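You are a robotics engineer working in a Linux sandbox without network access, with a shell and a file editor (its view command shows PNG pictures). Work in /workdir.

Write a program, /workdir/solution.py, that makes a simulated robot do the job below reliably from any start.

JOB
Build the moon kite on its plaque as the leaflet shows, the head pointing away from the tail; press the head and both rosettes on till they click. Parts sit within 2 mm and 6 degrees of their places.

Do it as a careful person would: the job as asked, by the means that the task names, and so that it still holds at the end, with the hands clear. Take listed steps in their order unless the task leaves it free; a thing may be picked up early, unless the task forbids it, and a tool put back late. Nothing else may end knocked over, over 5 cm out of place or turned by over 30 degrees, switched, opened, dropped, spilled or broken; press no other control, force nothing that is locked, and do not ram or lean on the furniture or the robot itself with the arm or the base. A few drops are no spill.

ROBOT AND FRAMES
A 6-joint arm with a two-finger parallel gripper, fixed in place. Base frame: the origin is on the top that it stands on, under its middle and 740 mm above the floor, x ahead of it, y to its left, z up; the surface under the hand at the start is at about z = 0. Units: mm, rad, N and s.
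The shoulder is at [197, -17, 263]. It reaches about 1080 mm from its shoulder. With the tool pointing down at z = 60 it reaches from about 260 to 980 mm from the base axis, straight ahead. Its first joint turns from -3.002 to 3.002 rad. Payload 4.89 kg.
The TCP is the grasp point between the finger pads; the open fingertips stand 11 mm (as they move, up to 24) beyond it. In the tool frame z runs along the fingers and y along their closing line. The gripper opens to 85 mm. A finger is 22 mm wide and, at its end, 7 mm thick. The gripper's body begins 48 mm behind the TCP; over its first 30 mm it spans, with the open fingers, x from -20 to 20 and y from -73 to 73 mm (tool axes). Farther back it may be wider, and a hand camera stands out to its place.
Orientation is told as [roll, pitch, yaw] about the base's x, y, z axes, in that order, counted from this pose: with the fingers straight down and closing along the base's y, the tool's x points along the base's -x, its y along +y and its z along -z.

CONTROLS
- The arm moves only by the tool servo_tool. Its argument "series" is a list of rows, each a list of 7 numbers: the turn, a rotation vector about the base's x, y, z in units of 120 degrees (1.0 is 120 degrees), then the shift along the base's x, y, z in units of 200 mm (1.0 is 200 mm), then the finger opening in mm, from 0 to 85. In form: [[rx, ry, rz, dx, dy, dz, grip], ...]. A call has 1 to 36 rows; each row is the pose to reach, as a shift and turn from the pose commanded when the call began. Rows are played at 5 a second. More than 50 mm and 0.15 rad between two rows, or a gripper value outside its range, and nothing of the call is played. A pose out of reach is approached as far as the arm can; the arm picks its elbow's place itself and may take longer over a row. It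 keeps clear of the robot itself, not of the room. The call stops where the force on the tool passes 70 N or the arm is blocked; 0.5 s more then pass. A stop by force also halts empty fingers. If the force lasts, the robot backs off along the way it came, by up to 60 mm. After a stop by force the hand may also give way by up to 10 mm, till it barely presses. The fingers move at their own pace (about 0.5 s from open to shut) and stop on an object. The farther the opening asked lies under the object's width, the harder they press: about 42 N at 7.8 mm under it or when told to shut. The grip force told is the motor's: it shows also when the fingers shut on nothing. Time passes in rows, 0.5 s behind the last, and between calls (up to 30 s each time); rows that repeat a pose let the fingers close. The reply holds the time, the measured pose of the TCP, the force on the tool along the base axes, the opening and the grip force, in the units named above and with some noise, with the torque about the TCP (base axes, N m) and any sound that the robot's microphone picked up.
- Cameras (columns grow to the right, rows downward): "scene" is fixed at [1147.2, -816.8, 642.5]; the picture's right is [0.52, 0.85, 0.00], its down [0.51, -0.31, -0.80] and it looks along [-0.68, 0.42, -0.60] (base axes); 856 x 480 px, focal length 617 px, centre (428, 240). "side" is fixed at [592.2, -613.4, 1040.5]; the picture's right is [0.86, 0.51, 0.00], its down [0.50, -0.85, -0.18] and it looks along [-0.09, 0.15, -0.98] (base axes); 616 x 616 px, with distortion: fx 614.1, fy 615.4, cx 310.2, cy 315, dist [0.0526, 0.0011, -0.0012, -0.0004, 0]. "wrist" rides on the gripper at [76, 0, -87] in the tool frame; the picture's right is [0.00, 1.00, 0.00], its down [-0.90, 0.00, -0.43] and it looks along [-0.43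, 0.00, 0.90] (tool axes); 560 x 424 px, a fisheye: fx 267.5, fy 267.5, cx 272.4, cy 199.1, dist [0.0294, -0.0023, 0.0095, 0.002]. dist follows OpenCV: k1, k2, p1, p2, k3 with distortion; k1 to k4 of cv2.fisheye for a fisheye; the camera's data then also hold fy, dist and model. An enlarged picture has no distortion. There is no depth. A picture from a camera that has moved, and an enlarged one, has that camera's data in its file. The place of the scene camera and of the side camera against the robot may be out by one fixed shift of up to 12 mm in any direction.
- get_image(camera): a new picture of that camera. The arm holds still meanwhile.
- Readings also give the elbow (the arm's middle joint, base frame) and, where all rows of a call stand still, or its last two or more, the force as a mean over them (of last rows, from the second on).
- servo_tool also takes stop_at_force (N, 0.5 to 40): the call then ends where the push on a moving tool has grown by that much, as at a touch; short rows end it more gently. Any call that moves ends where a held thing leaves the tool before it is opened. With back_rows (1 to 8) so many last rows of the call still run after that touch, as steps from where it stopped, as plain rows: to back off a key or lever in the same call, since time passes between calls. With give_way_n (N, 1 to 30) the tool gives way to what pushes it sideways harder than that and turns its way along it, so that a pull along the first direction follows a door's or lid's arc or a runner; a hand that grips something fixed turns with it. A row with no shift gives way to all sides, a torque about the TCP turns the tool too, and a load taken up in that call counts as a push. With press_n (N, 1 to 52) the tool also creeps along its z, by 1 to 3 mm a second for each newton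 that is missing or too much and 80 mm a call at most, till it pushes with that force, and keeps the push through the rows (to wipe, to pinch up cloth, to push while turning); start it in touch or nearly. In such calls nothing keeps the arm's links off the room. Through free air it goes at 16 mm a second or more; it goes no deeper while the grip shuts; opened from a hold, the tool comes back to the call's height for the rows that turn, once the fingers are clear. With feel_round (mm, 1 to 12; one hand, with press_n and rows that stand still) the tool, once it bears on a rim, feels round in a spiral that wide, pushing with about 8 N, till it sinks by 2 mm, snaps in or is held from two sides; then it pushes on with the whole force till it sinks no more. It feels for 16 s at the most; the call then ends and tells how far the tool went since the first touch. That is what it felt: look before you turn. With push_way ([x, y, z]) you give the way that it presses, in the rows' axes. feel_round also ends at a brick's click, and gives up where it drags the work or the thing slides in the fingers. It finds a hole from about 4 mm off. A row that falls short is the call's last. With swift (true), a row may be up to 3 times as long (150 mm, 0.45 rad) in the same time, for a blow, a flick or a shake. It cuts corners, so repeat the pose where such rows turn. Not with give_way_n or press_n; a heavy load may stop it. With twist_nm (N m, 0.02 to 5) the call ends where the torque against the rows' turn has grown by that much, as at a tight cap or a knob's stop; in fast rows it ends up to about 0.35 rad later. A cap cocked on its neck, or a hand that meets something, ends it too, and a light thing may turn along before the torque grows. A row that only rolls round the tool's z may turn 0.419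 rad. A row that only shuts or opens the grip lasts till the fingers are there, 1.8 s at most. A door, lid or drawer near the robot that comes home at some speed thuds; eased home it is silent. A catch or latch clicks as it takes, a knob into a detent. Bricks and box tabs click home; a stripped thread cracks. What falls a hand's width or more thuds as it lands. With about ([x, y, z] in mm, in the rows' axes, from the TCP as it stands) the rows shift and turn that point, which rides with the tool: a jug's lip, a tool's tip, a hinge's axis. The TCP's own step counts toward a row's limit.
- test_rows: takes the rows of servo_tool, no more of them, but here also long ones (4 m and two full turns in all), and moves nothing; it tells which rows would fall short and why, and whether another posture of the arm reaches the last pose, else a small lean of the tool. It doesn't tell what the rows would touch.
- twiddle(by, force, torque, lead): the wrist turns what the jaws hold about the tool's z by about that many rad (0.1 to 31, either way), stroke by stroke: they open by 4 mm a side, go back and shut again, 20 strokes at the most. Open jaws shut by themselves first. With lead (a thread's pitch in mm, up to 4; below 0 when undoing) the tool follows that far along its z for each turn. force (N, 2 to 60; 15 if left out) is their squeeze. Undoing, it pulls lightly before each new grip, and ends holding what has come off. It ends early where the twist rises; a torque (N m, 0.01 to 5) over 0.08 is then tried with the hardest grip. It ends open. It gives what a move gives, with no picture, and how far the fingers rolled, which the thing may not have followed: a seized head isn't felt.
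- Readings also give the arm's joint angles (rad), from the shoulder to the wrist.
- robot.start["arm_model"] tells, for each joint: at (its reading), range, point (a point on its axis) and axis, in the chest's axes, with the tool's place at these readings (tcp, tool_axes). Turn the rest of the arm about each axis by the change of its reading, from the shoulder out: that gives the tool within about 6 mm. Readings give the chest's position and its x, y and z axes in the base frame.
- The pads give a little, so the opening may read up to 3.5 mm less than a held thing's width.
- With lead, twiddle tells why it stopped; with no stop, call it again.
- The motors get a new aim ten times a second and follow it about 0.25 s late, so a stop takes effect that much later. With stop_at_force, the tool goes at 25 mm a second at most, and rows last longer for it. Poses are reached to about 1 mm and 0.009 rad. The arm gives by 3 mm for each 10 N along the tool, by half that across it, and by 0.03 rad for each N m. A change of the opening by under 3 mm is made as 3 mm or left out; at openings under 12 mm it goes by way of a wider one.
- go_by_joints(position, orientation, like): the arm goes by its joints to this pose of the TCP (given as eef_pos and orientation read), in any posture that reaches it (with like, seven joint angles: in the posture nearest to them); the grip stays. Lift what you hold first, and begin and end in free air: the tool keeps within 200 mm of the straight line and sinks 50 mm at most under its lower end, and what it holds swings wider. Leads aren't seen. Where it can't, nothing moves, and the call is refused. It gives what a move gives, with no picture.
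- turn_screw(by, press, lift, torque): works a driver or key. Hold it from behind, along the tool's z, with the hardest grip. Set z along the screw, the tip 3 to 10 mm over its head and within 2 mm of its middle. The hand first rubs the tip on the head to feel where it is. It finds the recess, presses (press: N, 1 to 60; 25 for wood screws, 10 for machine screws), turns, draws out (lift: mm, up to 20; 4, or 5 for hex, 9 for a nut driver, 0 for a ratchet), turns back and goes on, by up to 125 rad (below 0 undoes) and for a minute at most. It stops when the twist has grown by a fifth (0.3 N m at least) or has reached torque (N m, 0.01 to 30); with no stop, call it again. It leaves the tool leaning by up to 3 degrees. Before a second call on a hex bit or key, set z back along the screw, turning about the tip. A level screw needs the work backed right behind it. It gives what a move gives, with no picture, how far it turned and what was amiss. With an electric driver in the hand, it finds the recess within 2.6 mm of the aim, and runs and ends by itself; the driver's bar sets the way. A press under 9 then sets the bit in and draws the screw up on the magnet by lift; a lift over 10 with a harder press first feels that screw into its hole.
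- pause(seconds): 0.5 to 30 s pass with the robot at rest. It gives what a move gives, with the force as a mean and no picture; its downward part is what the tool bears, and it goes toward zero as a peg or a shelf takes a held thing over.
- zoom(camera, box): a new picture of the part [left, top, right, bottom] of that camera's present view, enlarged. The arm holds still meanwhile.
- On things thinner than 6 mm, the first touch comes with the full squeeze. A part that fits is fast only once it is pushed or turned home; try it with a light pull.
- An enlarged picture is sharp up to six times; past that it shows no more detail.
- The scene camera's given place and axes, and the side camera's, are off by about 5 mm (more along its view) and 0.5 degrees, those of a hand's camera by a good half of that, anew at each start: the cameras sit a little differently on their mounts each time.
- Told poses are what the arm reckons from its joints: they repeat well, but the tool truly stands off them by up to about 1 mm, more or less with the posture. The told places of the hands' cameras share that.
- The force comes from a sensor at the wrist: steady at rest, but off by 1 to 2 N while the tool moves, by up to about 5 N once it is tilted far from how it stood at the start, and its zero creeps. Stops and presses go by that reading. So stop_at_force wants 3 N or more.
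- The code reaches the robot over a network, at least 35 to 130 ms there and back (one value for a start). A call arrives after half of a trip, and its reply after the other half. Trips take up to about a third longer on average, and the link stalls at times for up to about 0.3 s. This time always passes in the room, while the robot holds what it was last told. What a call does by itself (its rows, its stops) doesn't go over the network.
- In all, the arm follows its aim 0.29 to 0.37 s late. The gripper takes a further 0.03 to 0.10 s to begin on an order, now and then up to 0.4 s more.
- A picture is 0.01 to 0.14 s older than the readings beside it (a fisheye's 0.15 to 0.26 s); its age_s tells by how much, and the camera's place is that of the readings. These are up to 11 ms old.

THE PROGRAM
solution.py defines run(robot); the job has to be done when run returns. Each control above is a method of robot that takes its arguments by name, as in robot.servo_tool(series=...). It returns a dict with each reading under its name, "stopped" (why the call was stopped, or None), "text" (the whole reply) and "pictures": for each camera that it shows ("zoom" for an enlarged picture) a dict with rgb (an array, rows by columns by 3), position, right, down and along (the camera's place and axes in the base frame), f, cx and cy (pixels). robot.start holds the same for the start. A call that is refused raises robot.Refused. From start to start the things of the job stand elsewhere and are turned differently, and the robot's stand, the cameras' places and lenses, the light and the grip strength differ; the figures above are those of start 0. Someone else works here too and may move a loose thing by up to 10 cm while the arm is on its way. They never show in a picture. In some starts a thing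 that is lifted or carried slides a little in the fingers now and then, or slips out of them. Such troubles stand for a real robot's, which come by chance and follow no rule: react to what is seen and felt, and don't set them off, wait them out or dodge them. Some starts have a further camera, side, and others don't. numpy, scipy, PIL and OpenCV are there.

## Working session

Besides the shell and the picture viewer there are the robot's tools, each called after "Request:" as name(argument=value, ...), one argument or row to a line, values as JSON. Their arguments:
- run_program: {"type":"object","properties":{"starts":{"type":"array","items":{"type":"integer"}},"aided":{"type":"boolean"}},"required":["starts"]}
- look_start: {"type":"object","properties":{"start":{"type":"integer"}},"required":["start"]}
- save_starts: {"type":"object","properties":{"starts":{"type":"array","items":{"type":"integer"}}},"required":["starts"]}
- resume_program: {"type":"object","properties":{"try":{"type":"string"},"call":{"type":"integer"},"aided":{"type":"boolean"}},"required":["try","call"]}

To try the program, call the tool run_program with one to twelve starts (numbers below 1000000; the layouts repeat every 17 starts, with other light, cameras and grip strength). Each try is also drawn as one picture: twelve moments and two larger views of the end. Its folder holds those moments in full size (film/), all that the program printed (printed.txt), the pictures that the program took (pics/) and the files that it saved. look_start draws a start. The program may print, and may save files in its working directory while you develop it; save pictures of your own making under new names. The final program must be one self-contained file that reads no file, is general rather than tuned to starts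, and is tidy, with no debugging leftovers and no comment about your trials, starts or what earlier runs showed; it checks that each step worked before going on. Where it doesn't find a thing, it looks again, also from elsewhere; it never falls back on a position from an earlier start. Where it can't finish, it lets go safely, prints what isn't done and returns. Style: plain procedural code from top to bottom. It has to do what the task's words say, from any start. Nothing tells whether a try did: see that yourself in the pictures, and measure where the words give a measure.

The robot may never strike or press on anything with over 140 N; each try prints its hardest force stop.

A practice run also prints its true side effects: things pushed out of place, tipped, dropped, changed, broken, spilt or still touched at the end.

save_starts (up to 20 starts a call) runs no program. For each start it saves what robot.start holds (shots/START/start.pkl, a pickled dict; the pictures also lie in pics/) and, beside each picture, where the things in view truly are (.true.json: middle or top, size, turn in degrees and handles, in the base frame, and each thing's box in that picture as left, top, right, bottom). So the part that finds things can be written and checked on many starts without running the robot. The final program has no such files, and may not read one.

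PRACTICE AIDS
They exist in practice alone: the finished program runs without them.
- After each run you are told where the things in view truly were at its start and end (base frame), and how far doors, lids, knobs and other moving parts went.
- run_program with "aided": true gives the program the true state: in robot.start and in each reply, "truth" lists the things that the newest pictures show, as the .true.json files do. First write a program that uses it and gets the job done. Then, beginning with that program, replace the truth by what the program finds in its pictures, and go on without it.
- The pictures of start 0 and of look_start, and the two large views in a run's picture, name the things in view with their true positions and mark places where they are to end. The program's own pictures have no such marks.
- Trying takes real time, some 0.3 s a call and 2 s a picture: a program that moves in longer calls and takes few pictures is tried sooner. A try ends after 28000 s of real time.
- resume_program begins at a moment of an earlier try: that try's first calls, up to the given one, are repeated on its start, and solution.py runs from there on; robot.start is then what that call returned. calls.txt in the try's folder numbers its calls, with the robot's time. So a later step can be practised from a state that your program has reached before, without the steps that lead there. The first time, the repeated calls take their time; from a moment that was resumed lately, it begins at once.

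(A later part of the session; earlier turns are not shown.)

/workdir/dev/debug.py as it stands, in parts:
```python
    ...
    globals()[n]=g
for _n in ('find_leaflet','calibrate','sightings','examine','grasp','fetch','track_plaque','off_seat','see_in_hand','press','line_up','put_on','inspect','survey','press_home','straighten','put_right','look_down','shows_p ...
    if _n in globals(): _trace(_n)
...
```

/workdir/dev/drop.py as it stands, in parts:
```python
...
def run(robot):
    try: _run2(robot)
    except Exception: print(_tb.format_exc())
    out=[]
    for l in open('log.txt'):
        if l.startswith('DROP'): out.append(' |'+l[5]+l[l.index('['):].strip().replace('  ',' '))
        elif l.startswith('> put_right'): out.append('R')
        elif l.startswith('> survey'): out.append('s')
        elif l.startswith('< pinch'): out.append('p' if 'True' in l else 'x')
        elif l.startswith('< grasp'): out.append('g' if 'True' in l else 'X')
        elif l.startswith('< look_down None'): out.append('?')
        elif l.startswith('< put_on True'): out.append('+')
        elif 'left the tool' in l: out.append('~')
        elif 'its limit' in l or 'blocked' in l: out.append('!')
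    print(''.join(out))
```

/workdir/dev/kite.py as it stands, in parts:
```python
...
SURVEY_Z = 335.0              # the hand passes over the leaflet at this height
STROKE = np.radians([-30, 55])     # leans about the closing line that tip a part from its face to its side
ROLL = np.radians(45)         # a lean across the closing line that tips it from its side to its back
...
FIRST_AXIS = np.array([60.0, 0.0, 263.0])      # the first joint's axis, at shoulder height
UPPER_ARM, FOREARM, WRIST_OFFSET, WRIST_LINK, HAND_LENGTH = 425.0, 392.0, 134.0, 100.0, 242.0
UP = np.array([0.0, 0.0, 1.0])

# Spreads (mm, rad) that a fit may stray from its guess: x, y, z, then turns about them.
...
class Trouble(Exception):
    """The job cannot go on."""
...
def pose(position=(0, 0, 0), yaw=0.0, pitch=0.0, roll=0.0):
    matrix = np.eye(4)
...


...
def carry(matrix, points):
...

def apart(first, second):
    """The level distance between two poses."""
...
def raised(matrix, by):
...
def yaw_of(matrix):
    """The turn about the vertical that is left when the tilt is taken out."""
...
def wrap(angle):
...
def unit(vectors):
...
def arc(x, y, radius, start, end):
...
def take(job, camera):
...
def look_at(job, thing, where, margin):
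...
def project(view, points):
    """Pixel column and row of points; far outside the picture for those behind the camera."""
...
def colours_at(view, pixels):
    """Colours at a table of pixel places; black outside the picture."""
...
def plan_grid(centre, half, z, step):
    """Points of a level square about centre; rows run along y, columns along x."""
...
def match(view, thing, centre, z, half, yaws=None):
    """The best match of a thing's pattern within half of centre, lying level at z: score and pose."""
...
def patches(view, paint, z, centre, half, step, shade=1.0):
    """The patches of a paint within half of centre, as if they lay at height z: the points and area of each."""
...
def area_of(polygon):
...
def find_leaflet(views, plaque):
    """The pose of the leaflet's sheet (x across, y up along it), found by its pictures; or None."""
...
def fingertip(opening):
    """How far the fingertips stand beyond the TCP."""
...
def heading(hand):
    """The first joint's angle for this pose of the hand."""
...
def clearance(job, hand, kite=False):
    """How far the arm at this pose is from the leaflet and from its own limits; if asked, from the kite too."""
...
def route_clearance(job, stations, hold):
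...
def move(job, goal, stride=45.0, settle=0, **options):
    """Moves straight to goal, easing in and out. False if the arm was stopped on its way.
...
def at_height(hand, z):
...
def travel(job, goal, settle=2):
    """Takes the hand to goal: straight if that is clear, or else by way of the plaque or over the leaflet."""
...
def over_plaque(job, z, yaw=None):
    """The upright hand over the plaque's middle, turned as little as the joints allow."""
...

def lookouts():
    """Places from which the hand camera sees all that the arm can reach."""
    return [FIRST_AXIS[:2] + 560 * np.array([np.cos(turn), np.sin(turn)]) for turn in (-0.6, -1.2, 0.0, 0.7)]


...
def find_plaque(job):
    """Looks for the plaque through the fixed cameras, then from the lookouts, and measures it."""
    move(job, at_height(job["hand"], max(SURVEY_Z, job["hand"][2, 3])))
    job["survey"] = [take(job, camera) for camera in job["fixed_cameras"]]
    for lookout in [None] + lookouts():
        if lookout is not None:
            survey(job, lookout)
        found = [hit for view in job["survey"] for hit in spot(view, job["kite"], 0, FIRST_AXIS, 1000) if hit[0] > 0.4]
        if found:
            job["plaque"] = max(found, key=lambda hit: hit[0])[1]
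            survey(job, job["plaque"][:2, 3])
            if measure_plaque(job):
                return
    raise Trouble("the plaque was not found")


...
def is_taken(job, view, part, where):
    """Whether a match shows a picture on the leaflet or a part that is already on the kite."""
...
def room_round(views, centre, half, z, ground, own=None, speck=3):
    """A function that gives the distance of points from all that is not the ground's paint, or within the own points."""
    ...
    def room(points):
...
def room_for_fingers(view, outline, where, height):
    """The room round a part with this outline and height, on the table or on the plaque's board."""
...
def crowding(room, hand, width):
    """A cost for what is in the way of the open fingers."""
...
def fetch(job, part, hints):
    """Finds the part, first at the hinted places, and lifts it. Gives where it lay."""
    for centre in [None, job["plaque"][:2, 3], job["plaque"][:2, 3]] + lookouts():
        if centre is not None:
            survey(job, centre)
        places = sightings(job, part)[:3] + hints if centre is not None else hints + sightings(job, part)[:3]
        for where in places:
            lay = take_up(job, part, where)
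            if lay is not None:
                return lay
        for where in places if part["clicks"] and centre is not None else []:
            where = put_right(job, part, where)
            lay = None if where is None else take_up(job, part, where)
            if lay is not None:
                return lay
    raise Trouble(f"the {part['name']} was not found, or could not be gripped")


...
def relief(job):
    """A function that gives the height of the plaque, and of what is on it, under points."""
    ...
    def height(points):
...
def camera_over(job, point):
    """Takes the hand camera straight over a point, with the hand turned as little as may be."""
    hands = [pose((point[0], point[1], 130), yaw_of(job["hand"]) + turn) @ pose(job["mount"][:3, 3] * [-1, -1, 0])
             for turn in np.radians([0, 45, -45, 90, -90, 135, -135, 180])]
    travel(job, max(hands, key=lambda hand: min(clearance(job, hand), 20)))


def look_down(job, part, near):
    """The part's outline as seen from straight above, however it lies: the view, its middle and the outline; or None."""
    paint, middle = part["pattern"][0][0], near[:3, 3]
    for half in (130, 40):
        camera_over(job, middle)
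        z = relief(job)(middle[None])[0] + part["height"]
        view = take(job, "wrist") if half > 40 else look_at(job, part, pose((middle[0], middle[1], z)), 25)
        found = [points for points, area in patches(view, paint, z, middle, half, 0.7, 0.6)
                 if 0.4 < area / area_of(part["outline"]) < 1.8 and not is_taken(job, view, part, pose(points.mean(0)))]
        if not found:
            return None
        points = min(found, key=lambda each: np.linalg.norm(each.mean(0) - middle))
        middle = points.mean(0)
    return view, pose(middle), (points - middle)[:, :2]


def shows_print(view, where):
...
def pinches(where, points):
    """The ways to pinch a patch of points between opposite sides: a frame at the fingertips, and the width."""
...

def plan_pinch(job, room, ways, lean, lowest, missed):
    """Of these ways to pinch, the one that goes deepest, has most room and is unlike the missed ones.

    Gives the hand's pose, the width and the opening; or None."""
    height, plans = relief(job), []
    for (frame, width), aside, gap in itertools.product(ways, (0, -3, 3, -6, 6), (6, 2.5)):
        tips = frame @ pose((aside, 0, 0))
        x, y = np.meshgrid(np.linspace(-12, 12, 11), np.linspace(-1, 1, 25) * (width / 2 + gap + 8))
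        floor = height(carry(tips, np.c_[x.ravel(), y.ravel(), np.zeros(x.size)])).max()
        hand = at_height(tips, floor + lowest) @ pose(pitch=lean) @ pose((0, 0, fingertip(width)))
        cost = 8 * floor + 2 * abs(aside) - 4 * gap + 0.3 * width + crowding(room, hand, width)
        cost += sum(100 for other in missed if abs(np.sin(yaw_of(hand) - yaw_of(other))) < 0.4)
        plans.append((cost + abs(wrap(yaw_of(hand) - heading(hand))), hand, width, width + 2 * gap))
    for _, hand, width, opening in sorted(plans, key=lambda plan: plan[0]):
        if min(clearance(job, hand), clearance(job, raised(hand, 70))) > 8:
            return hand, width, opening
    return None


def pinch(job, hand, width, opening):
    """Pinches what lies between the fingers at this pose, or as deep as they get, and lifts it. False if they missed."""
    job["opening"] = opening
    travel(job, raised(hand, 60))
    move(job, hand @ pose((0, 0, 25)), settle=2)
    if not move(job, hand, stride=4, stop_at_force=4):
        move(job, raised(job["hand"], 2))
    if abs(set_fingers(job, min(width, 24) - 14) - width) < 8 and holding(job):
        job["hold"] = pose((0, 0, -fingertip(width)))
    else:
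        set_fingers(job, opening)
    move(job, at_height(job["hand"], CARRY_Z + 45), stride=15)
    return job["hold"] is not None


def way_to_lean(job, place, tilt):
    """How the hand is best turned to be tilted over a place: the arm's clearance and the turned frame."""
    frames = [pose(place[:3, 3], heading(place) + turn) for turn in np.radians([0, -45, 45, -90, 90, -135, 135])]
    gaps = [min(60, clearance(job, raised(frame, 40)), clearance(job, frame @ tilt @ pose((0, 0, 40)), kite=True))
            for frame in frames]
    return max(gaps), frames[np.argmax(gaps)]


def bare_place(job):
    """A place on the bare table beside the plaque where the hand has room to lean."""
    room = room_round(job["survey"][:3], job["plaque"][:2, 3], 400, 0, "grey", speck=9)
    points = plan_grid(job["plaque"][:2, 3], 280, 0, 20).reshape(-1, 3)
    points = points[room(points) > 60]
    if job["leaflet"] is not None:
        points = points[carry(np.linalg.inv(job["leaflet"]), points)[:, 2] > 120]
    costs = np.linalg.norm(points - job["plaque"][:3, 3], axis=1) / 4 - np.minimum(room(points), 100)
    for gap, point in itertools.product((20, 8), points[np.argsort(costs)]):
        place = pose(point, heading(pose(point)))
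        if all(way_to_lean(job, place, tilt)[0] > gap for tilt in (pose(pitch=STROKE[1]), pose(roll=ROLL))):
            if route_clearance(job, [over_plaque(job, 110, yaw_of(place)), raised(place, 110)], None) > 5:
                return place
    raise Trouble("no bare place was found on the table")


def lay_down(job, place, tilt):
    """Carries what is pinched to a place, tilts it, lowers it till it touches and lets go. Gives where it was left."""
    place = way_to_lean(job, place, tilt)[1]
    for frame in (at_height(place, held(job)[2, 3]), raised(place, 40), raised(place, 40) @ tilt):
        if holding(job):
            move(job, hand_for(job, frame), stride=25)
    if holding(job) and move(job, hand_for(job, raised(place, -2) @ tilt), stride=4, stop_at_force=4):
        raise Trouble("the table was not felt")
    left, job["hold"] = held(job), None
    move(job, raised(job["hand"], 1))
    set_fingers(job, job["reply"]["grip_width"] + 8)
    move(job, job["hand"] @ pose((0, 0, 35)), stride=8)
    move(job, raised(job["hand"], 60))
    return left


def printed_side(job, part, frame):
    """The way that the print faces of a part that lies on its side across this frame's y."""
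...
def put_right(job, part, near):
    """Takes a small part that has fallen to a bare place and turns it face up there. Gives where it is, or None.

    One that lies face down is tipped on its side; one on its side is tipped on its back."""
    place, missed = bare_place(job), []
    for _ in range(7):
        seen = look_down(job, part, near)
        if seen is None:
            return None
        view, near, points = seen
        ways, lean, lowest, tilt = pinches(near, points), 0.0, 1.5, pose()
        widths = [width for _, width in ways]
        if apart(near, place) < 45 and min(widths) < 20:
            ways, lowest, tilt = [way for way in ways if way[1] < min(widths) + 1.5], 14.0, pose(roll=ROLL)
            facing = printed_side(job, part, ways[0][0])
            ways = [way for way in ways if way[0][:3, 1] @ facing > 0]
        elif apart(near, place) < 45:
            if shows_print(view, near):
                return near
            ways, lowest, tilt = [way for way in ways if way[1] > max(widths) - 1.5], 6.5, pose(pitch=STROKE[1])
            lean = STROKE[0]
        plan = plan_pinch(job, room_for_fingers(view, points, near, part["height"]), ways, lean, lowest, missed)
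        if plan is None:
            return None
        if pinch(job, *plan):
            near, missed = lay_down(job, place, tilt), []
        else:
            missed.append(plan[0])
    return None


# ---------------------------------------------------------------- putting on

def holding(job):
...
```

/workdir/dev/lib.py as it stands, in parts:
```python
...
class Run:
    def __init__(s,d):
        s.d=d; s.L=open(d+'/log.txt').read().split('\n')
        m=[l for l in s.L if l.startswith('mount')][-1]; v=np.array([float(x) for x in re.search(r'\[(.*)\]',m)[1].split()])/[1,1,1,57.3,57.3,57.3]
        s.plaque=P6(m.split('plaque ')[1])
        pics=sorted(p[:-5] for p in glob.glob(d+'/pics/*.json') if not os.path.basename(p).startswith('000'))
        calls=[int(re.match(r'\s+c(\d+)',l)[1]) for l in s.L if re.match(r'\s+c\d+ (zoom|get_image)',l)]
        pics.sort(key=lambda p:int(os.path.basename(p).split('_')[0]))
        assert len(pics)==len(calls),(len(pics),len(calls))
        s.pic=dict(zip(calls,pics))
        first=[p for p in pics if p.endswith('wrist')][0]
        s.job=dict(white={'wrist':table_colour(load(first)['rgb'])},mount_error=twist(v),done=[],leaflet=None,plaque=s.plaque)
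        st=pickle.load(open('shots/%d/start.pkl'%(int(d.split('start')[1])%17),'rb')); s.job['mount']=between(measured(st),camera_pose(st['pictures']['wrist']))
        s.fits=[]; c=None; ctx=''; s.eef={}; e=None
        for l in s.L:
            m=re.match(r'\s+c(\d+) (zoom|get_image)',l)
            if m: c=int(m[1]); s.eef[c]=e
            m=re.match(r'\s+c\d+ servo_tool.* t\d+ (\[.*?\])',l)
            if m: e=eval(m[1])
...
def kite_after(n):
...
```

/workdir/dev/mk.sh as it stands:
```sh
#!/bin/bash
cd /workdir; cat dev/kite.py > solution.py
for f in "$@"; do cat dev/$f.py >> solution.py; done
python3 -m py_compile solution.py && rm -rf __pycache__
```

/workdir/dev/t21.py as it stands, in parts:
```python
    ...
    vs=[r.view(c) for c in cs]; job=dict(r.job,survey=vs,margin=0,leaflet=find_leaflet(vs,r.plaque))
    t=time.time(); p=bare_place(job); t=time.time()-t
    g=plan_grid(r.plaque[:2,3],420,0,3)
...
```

```bash
cd /workdir; cp dev/kite.py dev/kite_v5.py; python3 - <<'E'
s=open('dev/kite.py').read()
def rep(a,b):
    global s
    assert s.count(a)==1,(s.count(a),a)
    s=s.replace(a,b)
rep('''UP = np.array([0.0, 0.0, 1.0])
''','''FINGER = [(7, 0), (13, 6)]                     # a finger's thickness, from these heights over its tip
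UP = np.array([0.0, 0.0, 1.0])
''')
rep('''def lookouts():
    """Places from which the hand camera sees all that the arm can reach."""
    return [FIRST_AXIS[:2] + 560 * np.array([np.cos(turn), np.sin(turn)]) for turn in (-0.6, -1.2, 0.0, 0.7)]
''','''def lookouts(job):
    """Places, clear of the leaflet, from which the hand camera sees all that the arm can reach."""
    hands = [pose((*FIRST_AXIS[:2], SURVEY_Z), turn) @ pose((560, 0, 0)) for turn in (-0.6, -1.2, 0.0, 0.7)]
    return [hand[:2, 3] for hand in hands
            if job["leaflet"] is None or route_clearance(job, [over_plaque(job, SURVEY_Z), hand], None) > 20]
''')
rep("for lookout in [None] + lookouts():","for lookout in [None] + lookouts(job):")
rep("job[\"plaque\"][:2, 3]] + lookouts():","job[\"plaque\"][:2, 3]] + lookouts(job):")
rep('''    """Takes the hand camera straight over a point, with the hand turned as little as may be."""''',
'''    """Takes the hand camera straight over a point, turning the hand as little as may be. False if there is no room."""''')
rep('''    travel(job, max(hands, key=lambda hand: min(clearance(job, hand), 20)))
''','''    hand = max(hands, key=lambda hand: min(clearance(job, hand), 25))
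    return clearance(job, hand) > 8 and travel(job, hand)
''')
rep('''    for half in (130, 40):
        camera_over(job, middle)
        z = relief(job)(middle[None])[0] + part["height"]
        view = take(job, "wrist") if half > 40 else look_at(job, part, pose((middle[0], middle[1], z)), 25)
        found = [points for points, area in patches(view, paint, z, middle, half, 0.7, 0.6)
                 if 0.4 < area / area_of(part["outline"]) < 1.8 and not is_taken(job, view, part, pose(points.mean(0)))]
''','''    for half, step in ((130, 1.5), (40, 0.7)):
        if not camera_over(job, middle):
            return None
        z = relief(job)(middle[None])[0] + part["height"]
        view = take(job, "wrist") if half > 40 else look_at(job, part, pose((middle[0], middle[1], z)), 25)
        found = [points for points, area in patches(view, paint, z, middle, half, step, 0.6)
                 if 0.3 < area / area_of(part["outline"]) < 1.8 and not is_taken(job, view, part, pose(points.mean(0)))]
''')
rep('''(0, -3, 3, -6, 6), (6, 2.5)):
        tips = frame @ pose((aside, 0, 0))
        x, y = np.meshgrid(np.linspace(-12, 12, 11), np.linspace(-1, 1, 25) * (width / 2 + gap + 8))
        floor = height(carry(tips, np.c_[x.ravel(), y.ravel(), np.zeros(x.size)])).max()
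''','''(0, -3, 3, -6, 6), (6.5, 3.5)):
        tips, floor = frame @ pose((aside, 0, 0)), 0.0
        for thickness, above in FINGER:
            x, y = np.meshgrid(np.linspace(-13, 13, 11), np.linspace(-1, 1, 25) * (width / 2 + gap + thickness + 1.5))
            floor = max(floor, height(carry(tips, np.c_[x.ravel(), y.ravel(), np.zeros(x.size)])).max() - above)
''')
rep('''    """A place on the bare table beside the plaque where the hand has room to lean."""''',
'''    """A place on the bare table beside the plaque where the hand has room to lean; or None."""''')
rep('''    points = plan_grid(job["plaque"][:2, 3], 280, 0, 20).reshape(-1, 3)
    points = points[room(points) > 60]
''','''    points = plan_grid(job["plaque"][:2, 3], 340, 0, 20).reshape(-1, 3)
    points = points[room(points) > 50]
''')
rep('''    for gap, point in itertools.product((20, 8), points[np.argsort(costs)]):
        place = pose(point, heading(pose(point)))
        if all(way_to_lean(job, place, tilt)[0] > gap for tilt in (pose(pitch=STROKE[1]), pose(roll=ROLL))):
            if route_clearance(job, [over_plaque(job, 110, yaw_of(place)), raised(place, 110)], None) > 5:
                return place
    raise Trouble("no bare place was found on the table")
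''','''    tilts = (pose(pitch=STROKE[1]), pose(roll=ROLL), pose(roll=-ROLL))
    for gap, point in itertools.product((30, 15), points[np.argsort(costs)]):
        place = pose(point, heading(pose(point)))
        if all(way_to_lean(job, place, tilt)[0] > gap for tilt in tilts):
            if route_clearance(job, [over_plaque(job, 110, yaw_of(place)), raised(place, 110)], None) > 10:
                return place
    return None
''')
a=s.index('    place, missed = bare_place(job), []'); b=s.index('# ---------------------------------------------------------------- putting on')
s=s[:a]+'''    place, missed = bare_place(job), []
    for _ in range(7):
        seen = look_down(job, part, near) if place is not None and len(missed) < 3 else None
        if seen is None:
            return None
        view, near, points = seen
        ways, lean, lowest, tilt, facing = pinches(near, points), 0.0, 1.5, pose(), None
        widths = [width for _, width in ways]
        if apart(near, place) < 45 and min(widths) < 20:
            ways, lowest = [way for way in ways if way[1] < min(widths) + 1.5], 14.0
            facing = printed_side(job, part, ways[0][0])
        elif apart(near, place) < 45:
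            if shows_print(view, near):
                return near
            ways, lowest = [way for way in ways if way[1] > max(widths) - 1.5], 6.5
            lean, tilt = STROKE[0], pose(pitch=STROKE[1])
        plan = plan_pinch(job, room_for_fingers(view, points, near, part["height"]), ways, lean, lowest, missed)
        if plan is None:
            return None
        if facing is not None:
            tilt = pose(roll=ROLL * np.sign(plan[0][:3, 1] @ facing))
        if pinch(job, *plan):
            near, missed = lay_down(job, place, tilt), []
        else:
            missed.append(plan[0])
    return None


'''+s[b:]
open('dev/kite.py','w').write(s)
E
cat > dev/t25.py <<'E'
from lib import *
import kite
# where on the board can a flat-lying rosette be pinched?
kite.clearance=lambda *a,**k:99
ims=[]
for n in (3,6):
    job=dict(kite=kite_after(n),plaque=pose((550,-330,0)),leaflet=None,margin=0)
    h=relief(job); disc=arc(0,0,12,0,352); pts=np.array([(x,y) for x in np.arange(-12,12.1,.7) for y in np.arange(-12,12.1,.7) if x*x+y*y<=144])
    g=plan_grid(job['plaque'][:2,3],130,0,.25); im=cv2.cvtColor((h(g.reshape(-1,3)).reshape(g.shape[:2])*4).astype(np.uint8),cv2.COLOR_GRAY2BGR)
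    res=[]
    for x in np.arange(-110,0,5):
        for y in np.arange(-115,116,5):
            c=carry(job['plaque'],[x,y,0]); hh=h(np.c_[disc+c[:2],0*disc[:,0]])
            if hh.max()>20 or hh.min()<20 or h(np.c_[disc*1.9+c[:2],0*disc[:,0]]).max()<=20: continue
            near=pose((c[0],c[1],34)); p=plan_pinch(job,lambda q:np.full(len(q),99.),pinches(near,pts)[:30],0,1.5,[])
            z=p[0][2,3]-fingertip(p[1]); res.append(z)
            cv2.circle(im,(int((x+130)*4),int((y+130)*4)),8,(0,255,0) if z<28 else (0,255,255) if z<32 else (0,0,255),-1)
    print(n,np.unique(np.round(res),return_counts=True)); ims.append(im[::-1,:600])
cv2.imwrite('v/sheet.png',np.hstack(ims))
E
time python3 dev/t25.py
```

```text
3 (array([21., 22., 26., 32., 37., 38.]), array([29, 58,  5, 11,  1, 28]))
6 (array([21., 22., 31., 32., 38.]), array([31, 64,  1,  7, 30]))
real	0m26.335s
user	0m26.045s
sys	0m0.171s
```

View /workdir/v/sheet.png

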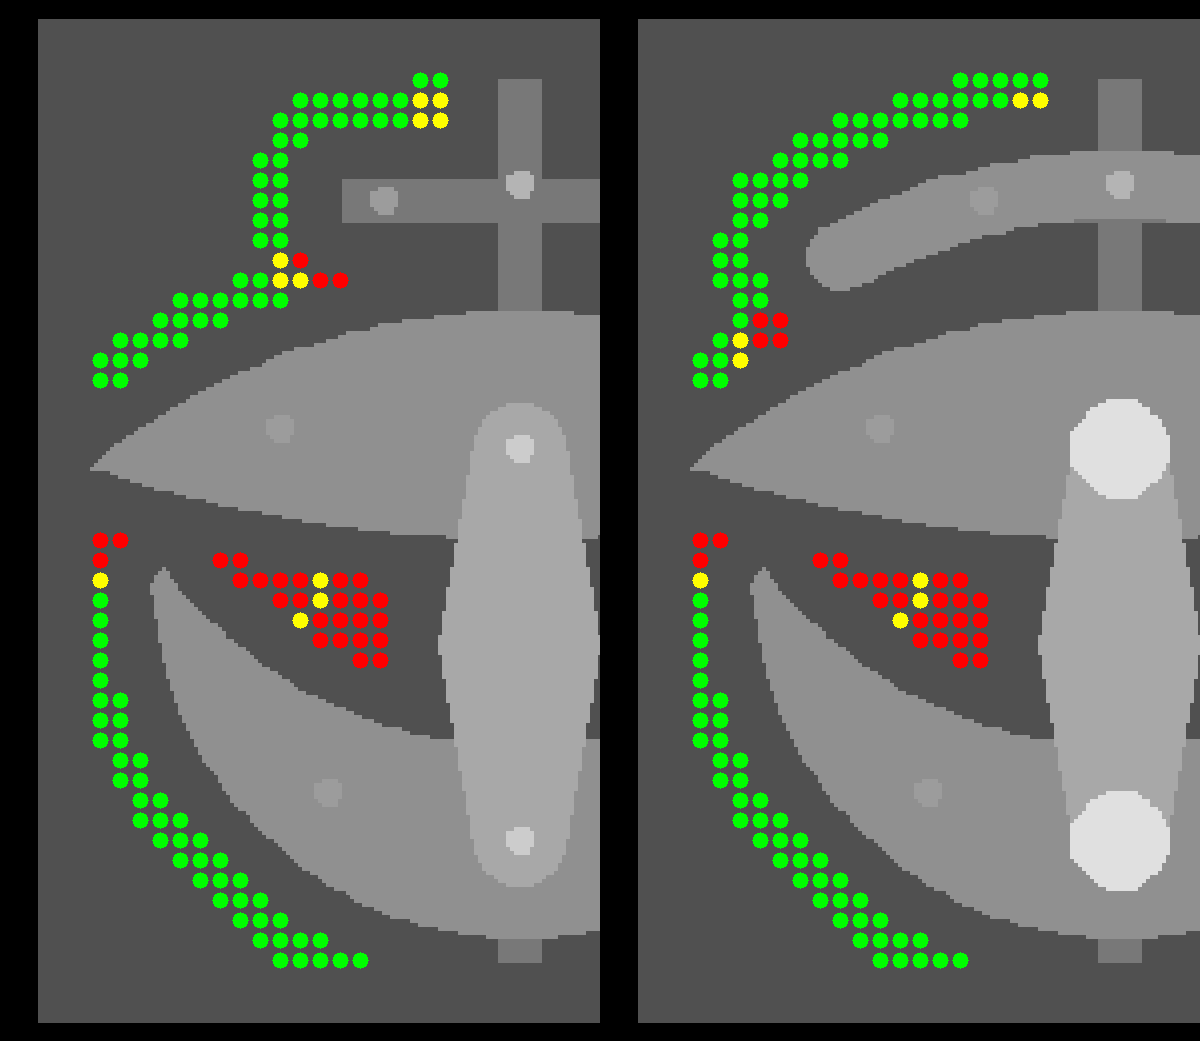

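```bash
cd /workdir; python3 - <<'E'
s=open('dev/kite.py').read()
def rep(a,b):
    global s
    assert s.count(a)==1,(s.count(a),a)
    s=s.replace(a,b)
a=s.index('def plan_pinch('); b=s.index('def pinch(job')
s=s[:a]+'''def tip_floor(height, tips, opening):
    """How low the fingertips get at this place before the fingers meet the kite."""
    floors = []
    for thickness, above in FINGER:
        x, y = np.meshgrid(np.linspace(-12.5, 12.5, 11), np.linspace(-1, 1, 25) * (opening / 2 + thickness + 1))
        floors.append(height(carry(tips, np.c_[x.ravel(), y.ravel(), np.zeros(x.size)])).max() - above)
    return max(floors)


def plan_pinch(job, room, ways, lean, lowest, missed):
    """Of these ways to pinch, the one that goes deepest, has most room and is unlike the missed ones.

    Gives the hand's pose, the width and the opening; or None."""
    height, plans = relief(job), []
    for (frame, width), aside, gap in itertools.product(ways, (0, -3, 3, -6, 6), (6.5, 3)):
        tips = frame @ pose((aside, 0, 0))
        floor = tip_floor(height, tips, width + 2 * gap)
        hand = at_height(tips, floor + lowest) @ pose(pitch=lean) @ pose((0, 0, fingertip(width)))
        cost = 10 * floor + 2 * abs(aside) - 4 * gap + 0.3 * width + min(40, crowding(room, hand, width))
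        cost += 40 * any(apart(hand, other) < 8 and abs(np.sin(yaw_of(hand) - yaw_of(other))) < 0.4 for other in missed)
        plans.append((cost + abs(wrap(yaw_of(hand) - heading(hand))), hand, width, width + 2 * gap))
    for _, hand, width, opening in sorted(plans, key=lambda plan: plan[0]):
        if min(clearance(job, hand), clearance(job, raised(hand, 70))) > 8:
            return hand, width, opening
    return None


def slide_clear(job, near, points):
    """Slides a hemmed-in part, under the tips of the shut fingers, to where the fingers have most room."""
    height, ways = relief(job), pinches(near, points)[::2]
    ground, patch = height(near[None, :3, 3])[0], carry(near, np.c_[points, np.zeros(len(points))])

    def cost(shift):
        under = height(patch + shift)
        floors = sorted(tip_floor(height, pose(shift) @ frame, width + 6) for frame, width in ways)
        return np.mean(floors[:8]) + 100 * (under != ground).mean() + 0.03 * np.linalg.norm(shift)

    shift = min(plan_grid((0, 0), 21, 0, 3).reshape(-1, 3), key=cost)
    hands = [pose(near[:3, 3] + 3 * unit(shift) + fingertip(0) * UP, np.arctan2(shift[1], shift[0]) + turn)
             for turn in (-np.pi / 2, np.pi / 2)]
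    hand = max(hands, key=lambda hand: clearance(job, hand))
    if shift.any() and clearance(job, hand) > 8:
        job["opening"] = 0.0
        travel(job, raised(hand, 25))
        if not move(job, raised(hand, -3), stride=4, stop_at_force=4):
            move(job, raised(job["hand"], -1.5), settle=1)
            move(job, pose(shift) @ job["hand"], stride=2, settle=2)
        move(job, raised(job["hand"], 40), stride=15)


'''+s[b:]
rep('''    place, missed = bare_place(job), []
    for _ in range(7):
        seen = look_down(job, part, near) if place is not None and len(missed) < 3 else None
        if seen is None:
''','''    place, missed = bare_place(job), []
    for _ in range(7):
        seen = look_down(job, part, near) if place is not None and len(missed) < 4 else None
        if seen is not None and missed:
            slide_clear(job, *seen[1:])
            seen = look_down(job, part, seen[1])
        if seen is None:
''')
open('dev/kite.py','w').write(s)
s=open('dev/debug.py').read()
s=s.replace("'locate_plaque',","'locate_plaque','slide_clear',"); open('dev/debug.py','w').write(s)
s=open('dev/drop.py').read()
s=s.replace("        elif l.startswith('> survey')","        elif l.startswith('> slide_clear'): out.append('d')\n        elif l.startswith('> survey')"); open('dev/drop.py','w').write(s)
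E
cat > dev/t26.py <<'E'
from lib import *
import kite,time
kite.clearance=lambda *a,**k:99
log=[]
kite.travel=lambda *a,**k:True
def mv(job,goal,**k):
    job['hand']=goal; log.append(goal); return 'stop_at_force' not in k
kite.move=mv
job=dict(kite=kite_after(3),plaque=pose((550,-330,0)),leaflet=None,margin=0,hand=pose())
pts=np.array([(x,y) for x in np.arange(-12,12.1,.7) for y in np.arange(-12,12.1,.7) if x*x+y*y<=144])
for xy in [(-46,-32),(-44,-16),(-33,-38),(-33,-16),(-75,-13),(-62,-25),(-50,60),(-105,-12),(-20,100),(-80,80)]:
    near=pose((550+xy[0],-330+xy[1],34)); log.clear(); t=time.time(); slide_clear(job,near,pts)
    sh=(log[2]-log[1])[:3,3] if log else np.zeros(3)
    p=plan_pinch(job,lambda q:np.full(len(q),99.),pinches(pose(sh)@near,pts),0,1.5,[])
    print(xy,xy+sh[:2],round(p[0][2,3]-fingertip(p[1]),1),round(p[2]),'%.1f s'%(time.time()-t))
E
python3 dev/t26.py; python3 dev/t21.py
```

```text
(-46, -32) [-52. -23.] 21.5 30 1.2 s
(-44, -16) [-50. -19.] 21.5 30 1.2 s
(-33, -38) [-51. -23.] 21.5 30 1.2 s
(-33, -16) [-51. -16.] 31.5 37 1.2 s
(-75, -13) [-57. -19.] 31.5 30 1.2 s
(-62, -25) [-53. -22.] 21.5 30 1.2 s
(-50, 60) [-65.  72.] 21.5 37 1.2 s
(-105, -12) [-108.  -21.] 21.5 37 1.2 s
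(-20, 100) [-38. 106.] 21.5 37 1.2 s
(-80, 80) [-80.  80.] 21.5 36 1.2 sTraceback (most recent call last):
  File "/workdir/dev/t21.py", line 11, in <module>
    c=(p[:2,3]-r.plaque[:2,3])/3+140; cv2.circle(im,tuple(int(a) for a in c),30,(0,0,255),1); [cv2.line(im,tuple(int(a) for a in c),tuple(int(a) for a in c+70*(way_to_lean(job,p,T)[1]@T)[:2,2]),k,2) for T,k in ((pose(pitch=STROKE[1]),(0,0,255)),(pose(roll=ROLL),(255,0,0)))]
       ~^^^^^^
TypeError: 'NoneType' object is not subscriptable
```

View /workdir/v/sheet.png

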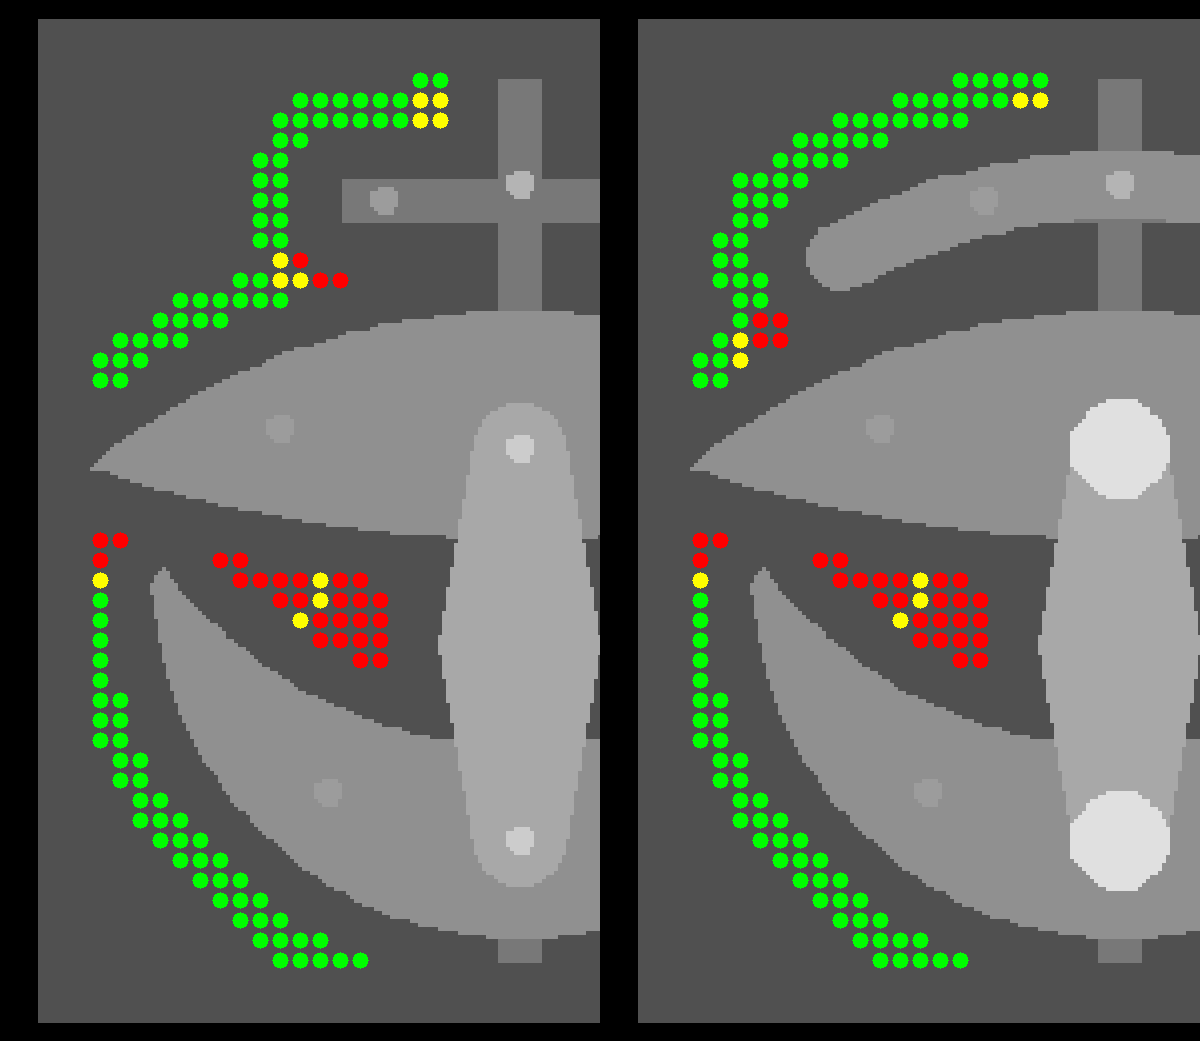

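```bash
cd /workdir; cat > dev/t27.py <<'E'
from lib import *
ims=[]
for d in ['runs/012_start105','runs/014_start113','runs/012_start110','runs/012_start100']:
    r=Run(d); i=min(k for k,l in enumerate(r.L) if l.startswith('> survey'))
    cs=[int(re.match(r'\s+c(\d+)',l)[1]) for l in r.L[i:i+14] if 'get_image' in l and 'wrist' in l][:3]
    vs=[r.view(c) for c in cs]; job=dict(r.job,survey=vs,margin=0,leaflet=find_leaflet(vs,r.plaque))
    g=plan_grid(r.plaque[:2,3],400,0,1.5)
    im=np.clip(np.max([colours_at(v,project(v,g)) for v in vs],0)[...,::-1]*170,0,255).astype(np.uint8)[::-1].copy()
    room=room_round(vs,r.plaque[:2,3],400,0,'grey',speck=9)
    pts=plan_grid(r.plaque[:2,3],340,0,30).reshape(-1,3); pts=pts[room(pts)>35]
    for p in pts:
        pl=pose(p,heading(pose(p))); gap=min(way_to_lean(job,pl,t)[0] for t in (pose(pitch=STROKE[1]),pose(roll=ROLL),pose(roll=-ROLL)))
        rc=route_clearance(job,[over_plaque(job,110,yaw_of(pl)),raised(pl,110)],None)
        c=(p[:2]-r.plaque[:2,3])/1.5*[1,-1]+266
        cv2.putText(im,'%d'%min(gap,rc) if min(gap,rc)>0 else '.',(int(c[0])-8,int(c[1])+3),0,.33,(0,0,255) if room(p[None])[0]>50 else (255,0,0),1)
    ims.append(im); print(d,r.plaque[:2,3])
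cv2.imwrite('v/sheet.png',np.vstack([np.hstack(ims[:2]),np.hstack(ims[2:])]))
E
python3 dev/t27.py
```

```text
runs/012_start105 [ 559.45 -322.76]
runs/014_start113 [ 548.55 -331.34]
runs/012_start110 [ 548.32 -278.92]
runs/012_start100 [ 543.14 -307.87]
```

View /workdir/v/sheet.png

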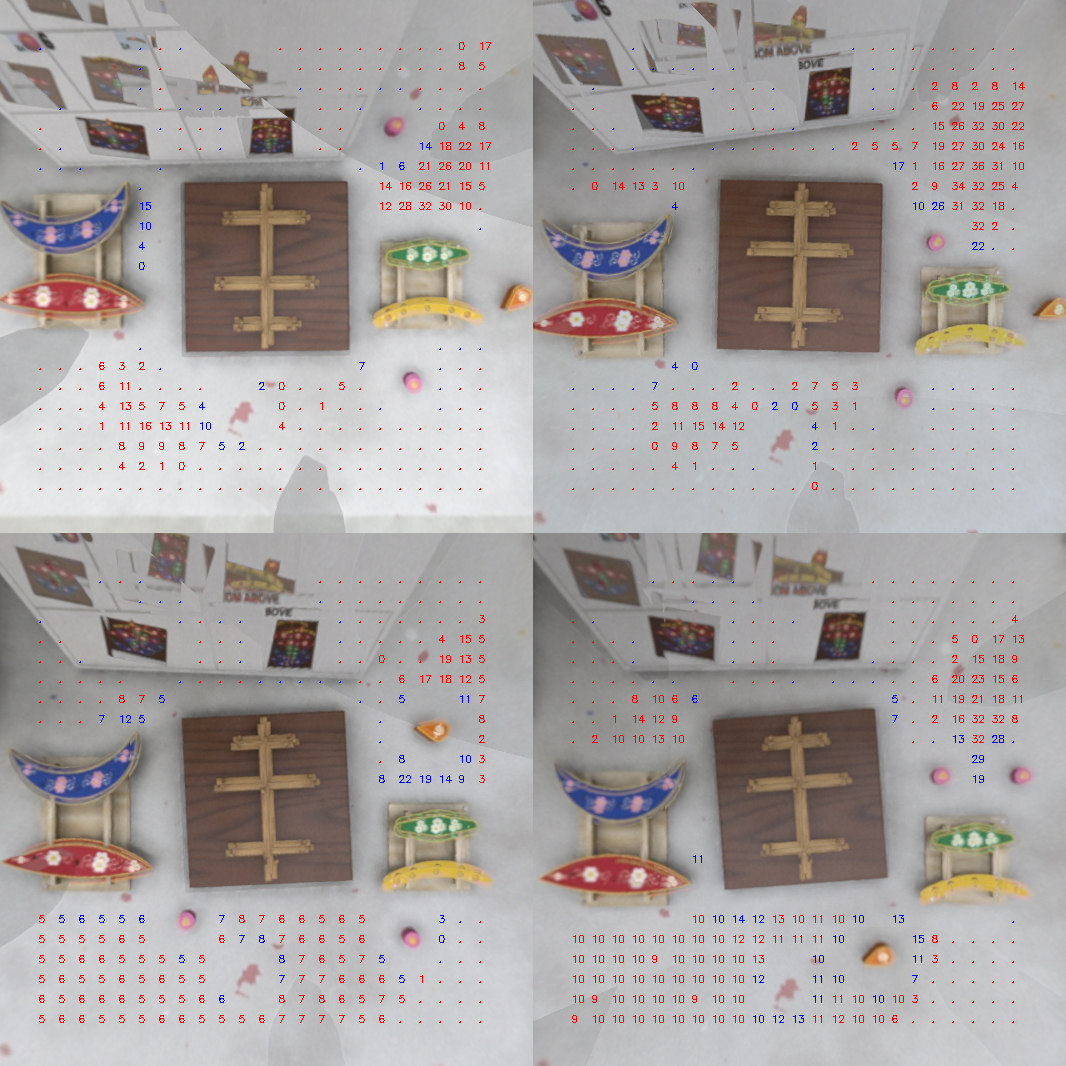

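```bash
cd /workdir; python3 - <<'E'
s=open('dev/kite.py').read()
a=s.index('def bare_place('); b=s.index('def lay_down(')
s=s[:a]+'''def bare_place(job):
    """A place on the bare table beside the plaque where the hand has room to lean; or None."""
    middle, tilts = job["plaque"][:3, 3], (pose(pitch=STROKE[1]), pose(roll=ROLL), pose(roll=-ROLL))
    room = room_round(job["survey"][:3], middle[:2], 400, 0, "grey", speck=9)
    points = plan_grid(middle, 320, 0, 20).reshape(-1, 3)
    points = points[room(points) > 50]
    if job["leaflet"] is not None:
        points = points[carry(np.linalg.inv(job["leaflet"]), points)[:, 2] > 120]
    costs = np.linalg.norm(points - middle, axis=1) / 4 - np.minimum(room(points), 90)
    best = (np.inf, None)
    for cost, point in sorted(zip(costs, points), key=lambda item: item[0]):
        place = pose(point, heading(pose(point)))
        gap = min(way_to_lean(job, place, tilt)[0] for tilt in tilts) if cost < best[0] else -1
        if gap > 5:
            gap = min(gap, route_clearance(job, [over_plaque(job, 110, yaw_of(place)), raised(place, 110)], None))
        if gap > 5:
            best = min(best, (cost + 8 * max(0, 22 - gap), place), key=lambda item: item[0])
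    return best[1]


'''+s[b:]
open('dev/kite.py','w').write(s)
E
python3 dev/t21.py
```

```text
100 [ 503. -508.] 2.2 21; 101 [ 406. -439.] 0.2 85; 102 [ 403. -581.] 0.2 86; 103 [ 439. -433.] 0.2 133; 104 [ 629. -584.] 0.2 104; 105 [ 359. -523.] 2.2 18; 106 [ 382. -555.] 0.2 86; 107 [ 580. -539.] 0.2 42; 108 [ 409. -569.] 0.3 120; 109 [ 645. -476.] 0.2 157; 110 [ 628. -539.] 2.3 15; 111 [ 429. -470.] 0.2 62; 112 [ 441. -529.] 0.2 37; 113 [ 829. -231.] 0.6 67; 114 [ 575. -523.] 0.2 43; 115 [ 766. -265.] 0.5 56; 116 [ 680. -557.] 0.3 23; 
```

View /workdir/v/sheet.png

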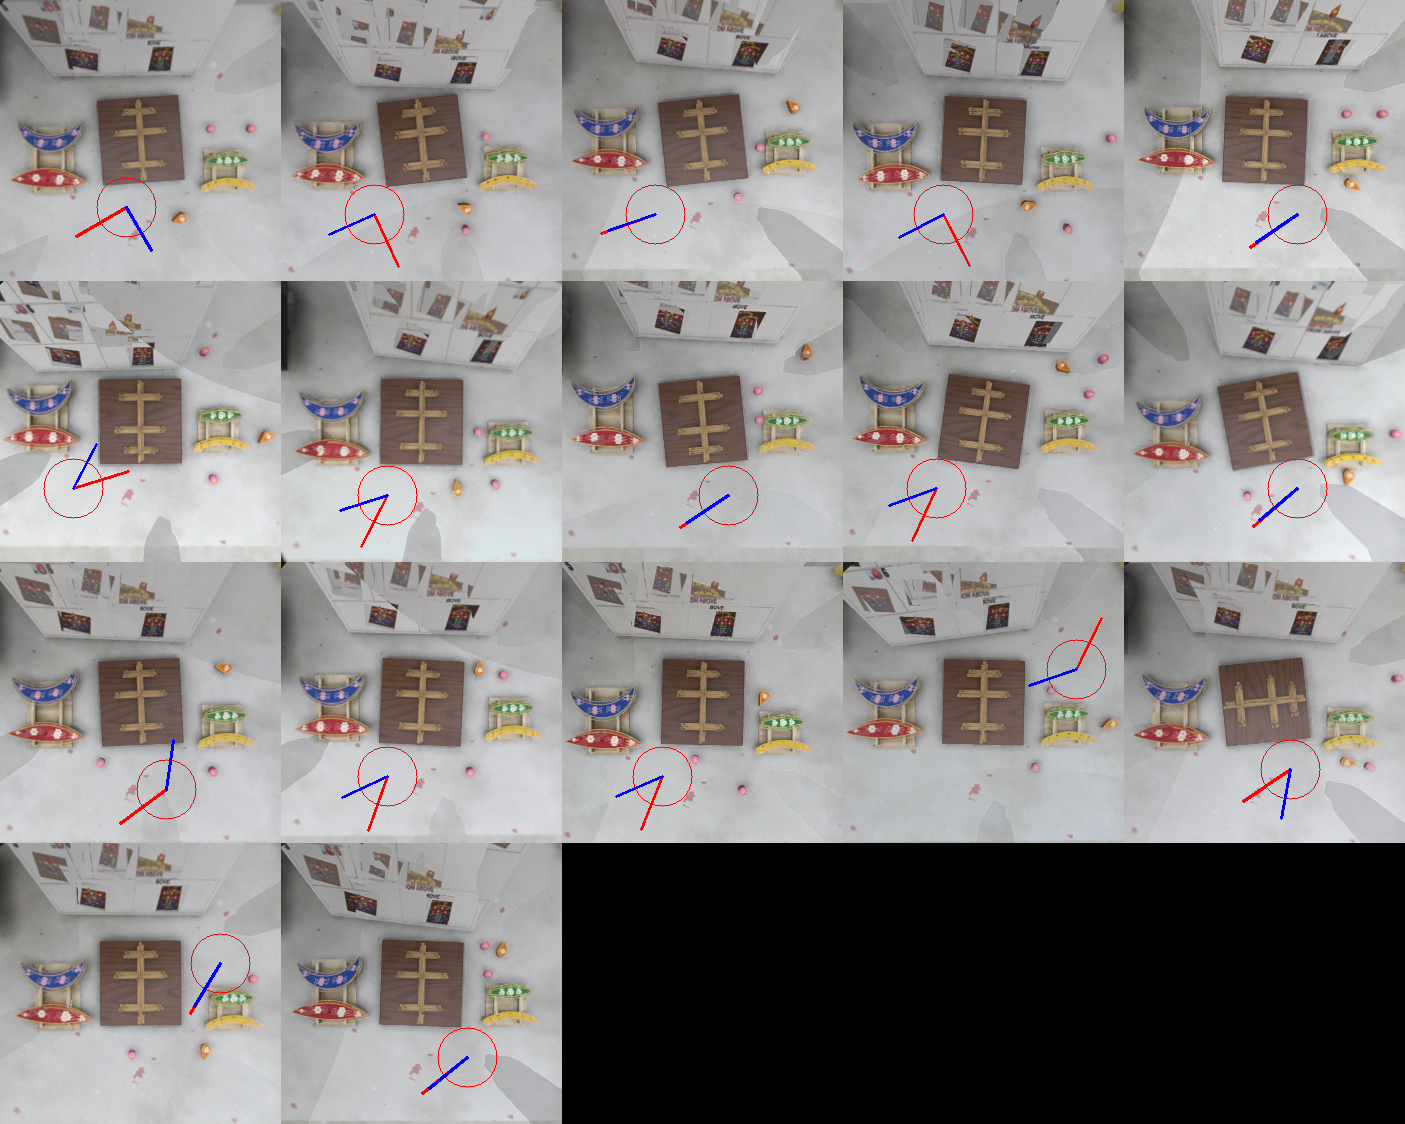

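```bash
cd /workdir; python3 - <<'E'
s=open('dev/kite.py').read()
def rep(a,b):
    global s
    assert s.count(a)==1,(s.count(a),a)
    s=s.replace(a,b)
rep('''def way_to_lean(job, place, tilt):''','''def way_to_lean(job, table, place, tilt):''')
rep('''    gaps = [min(60, clearance(job, raised(frame, 40)), clearance(job, frame @ tilt @ pose((0, 0, 40)), kite=True))
            for frame in frames]
''','''    gaps = [min(40, clearance(job, raised(frame, 40)), clearance(job, frame @ tilt @ pose((0, 0, 40)), kite=True),
                table(carry(frame @ tilt, [(0, 0, 110)]))[0] - 15) for frame in frames]
''')
rep('''def bare_place(job):''','''def bare_place(job, table):''')
rep('''    room = room_round(job["survey"][:3], middle[:2], 400, 0, "grey", speck=9)
    points = plan_grid(middle, 320, 0, 20).reshape(-1, 3)
    points = points[room(points) > 50]
''','''    points = plan_grid(middle, 320, 0, 20).reshape(-1, 3)
    points = points[table(points) > 50]
''')
rep("np.minimum(room(points), 90)","np.minimum(table(points), 90)")
rep("way_to_lean(job, place, tilt)[0] for tilt in tilts","way_to_lean(job, table, place, tilt)[0] for tilt in tilts")
rep('''def lay_down(job, place, tilt):''','''def lay_down(job, place, tilt):''')
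rep('''    place = way_to_lean(job, place, tilt)[1]
''','')
rep('''    place, missed = bare_place(job), []
''','''    table = room_round(job["survey"][:3], job["plaque"][:2, 3], 420, 0, "grey", speck=9)
    place, missed = bare_place(job, table), []
''')
rep("lay_down(job, place, tilt), []","lay_down(job, way_to_lean(job, table, place, tilt)[1], tilt), []")
open('dev/kite.py','w').write(s)
s=open('dev/t21.py').read()
s=s.replace("t=time.time(); p=bare_place(job)","t=time.time(); table=room_round(vs,r.plaque[:2,3],420,0,'grey',speck=9); p=bare_place(job,table)").replace("way_to_lean(job,p","way_to_lean(job,table,p")
open('dev/t21.py','w').write(s)
E
python3 dev/t21.py; dev/mk.sh debug drop
```

```text
100 [ 463. -528.] 2.3 13; 101 [ 406. -439.] 0.3 85; 102 [ 403. -581.] 0.2 86; 103 [ 439. -433.] 0.3 133; 104 [ 629. -584.] 0.2 104; 105 [ 359. -523.] 2.3 18; 106 [ 382. -555.] 0.3 86; 107 [ 580. -539.] 0.2 42; 108 [ 409. -569.] 0.3 120; 109 [ 645. -476.] 0.2 157; 110 [ 628. -539.] 2.3 15; 111 [ 429. -470.] 0.3 62; 112 [ 441. -529.] 0.2 37; 113 [ 849. -231.] 1.3 62; 114 [ 595. -523.] 0.3 42; 115 [ 786. -265.] 0.7 52; 116 [ 680. -557.] 0.3 23; 
```

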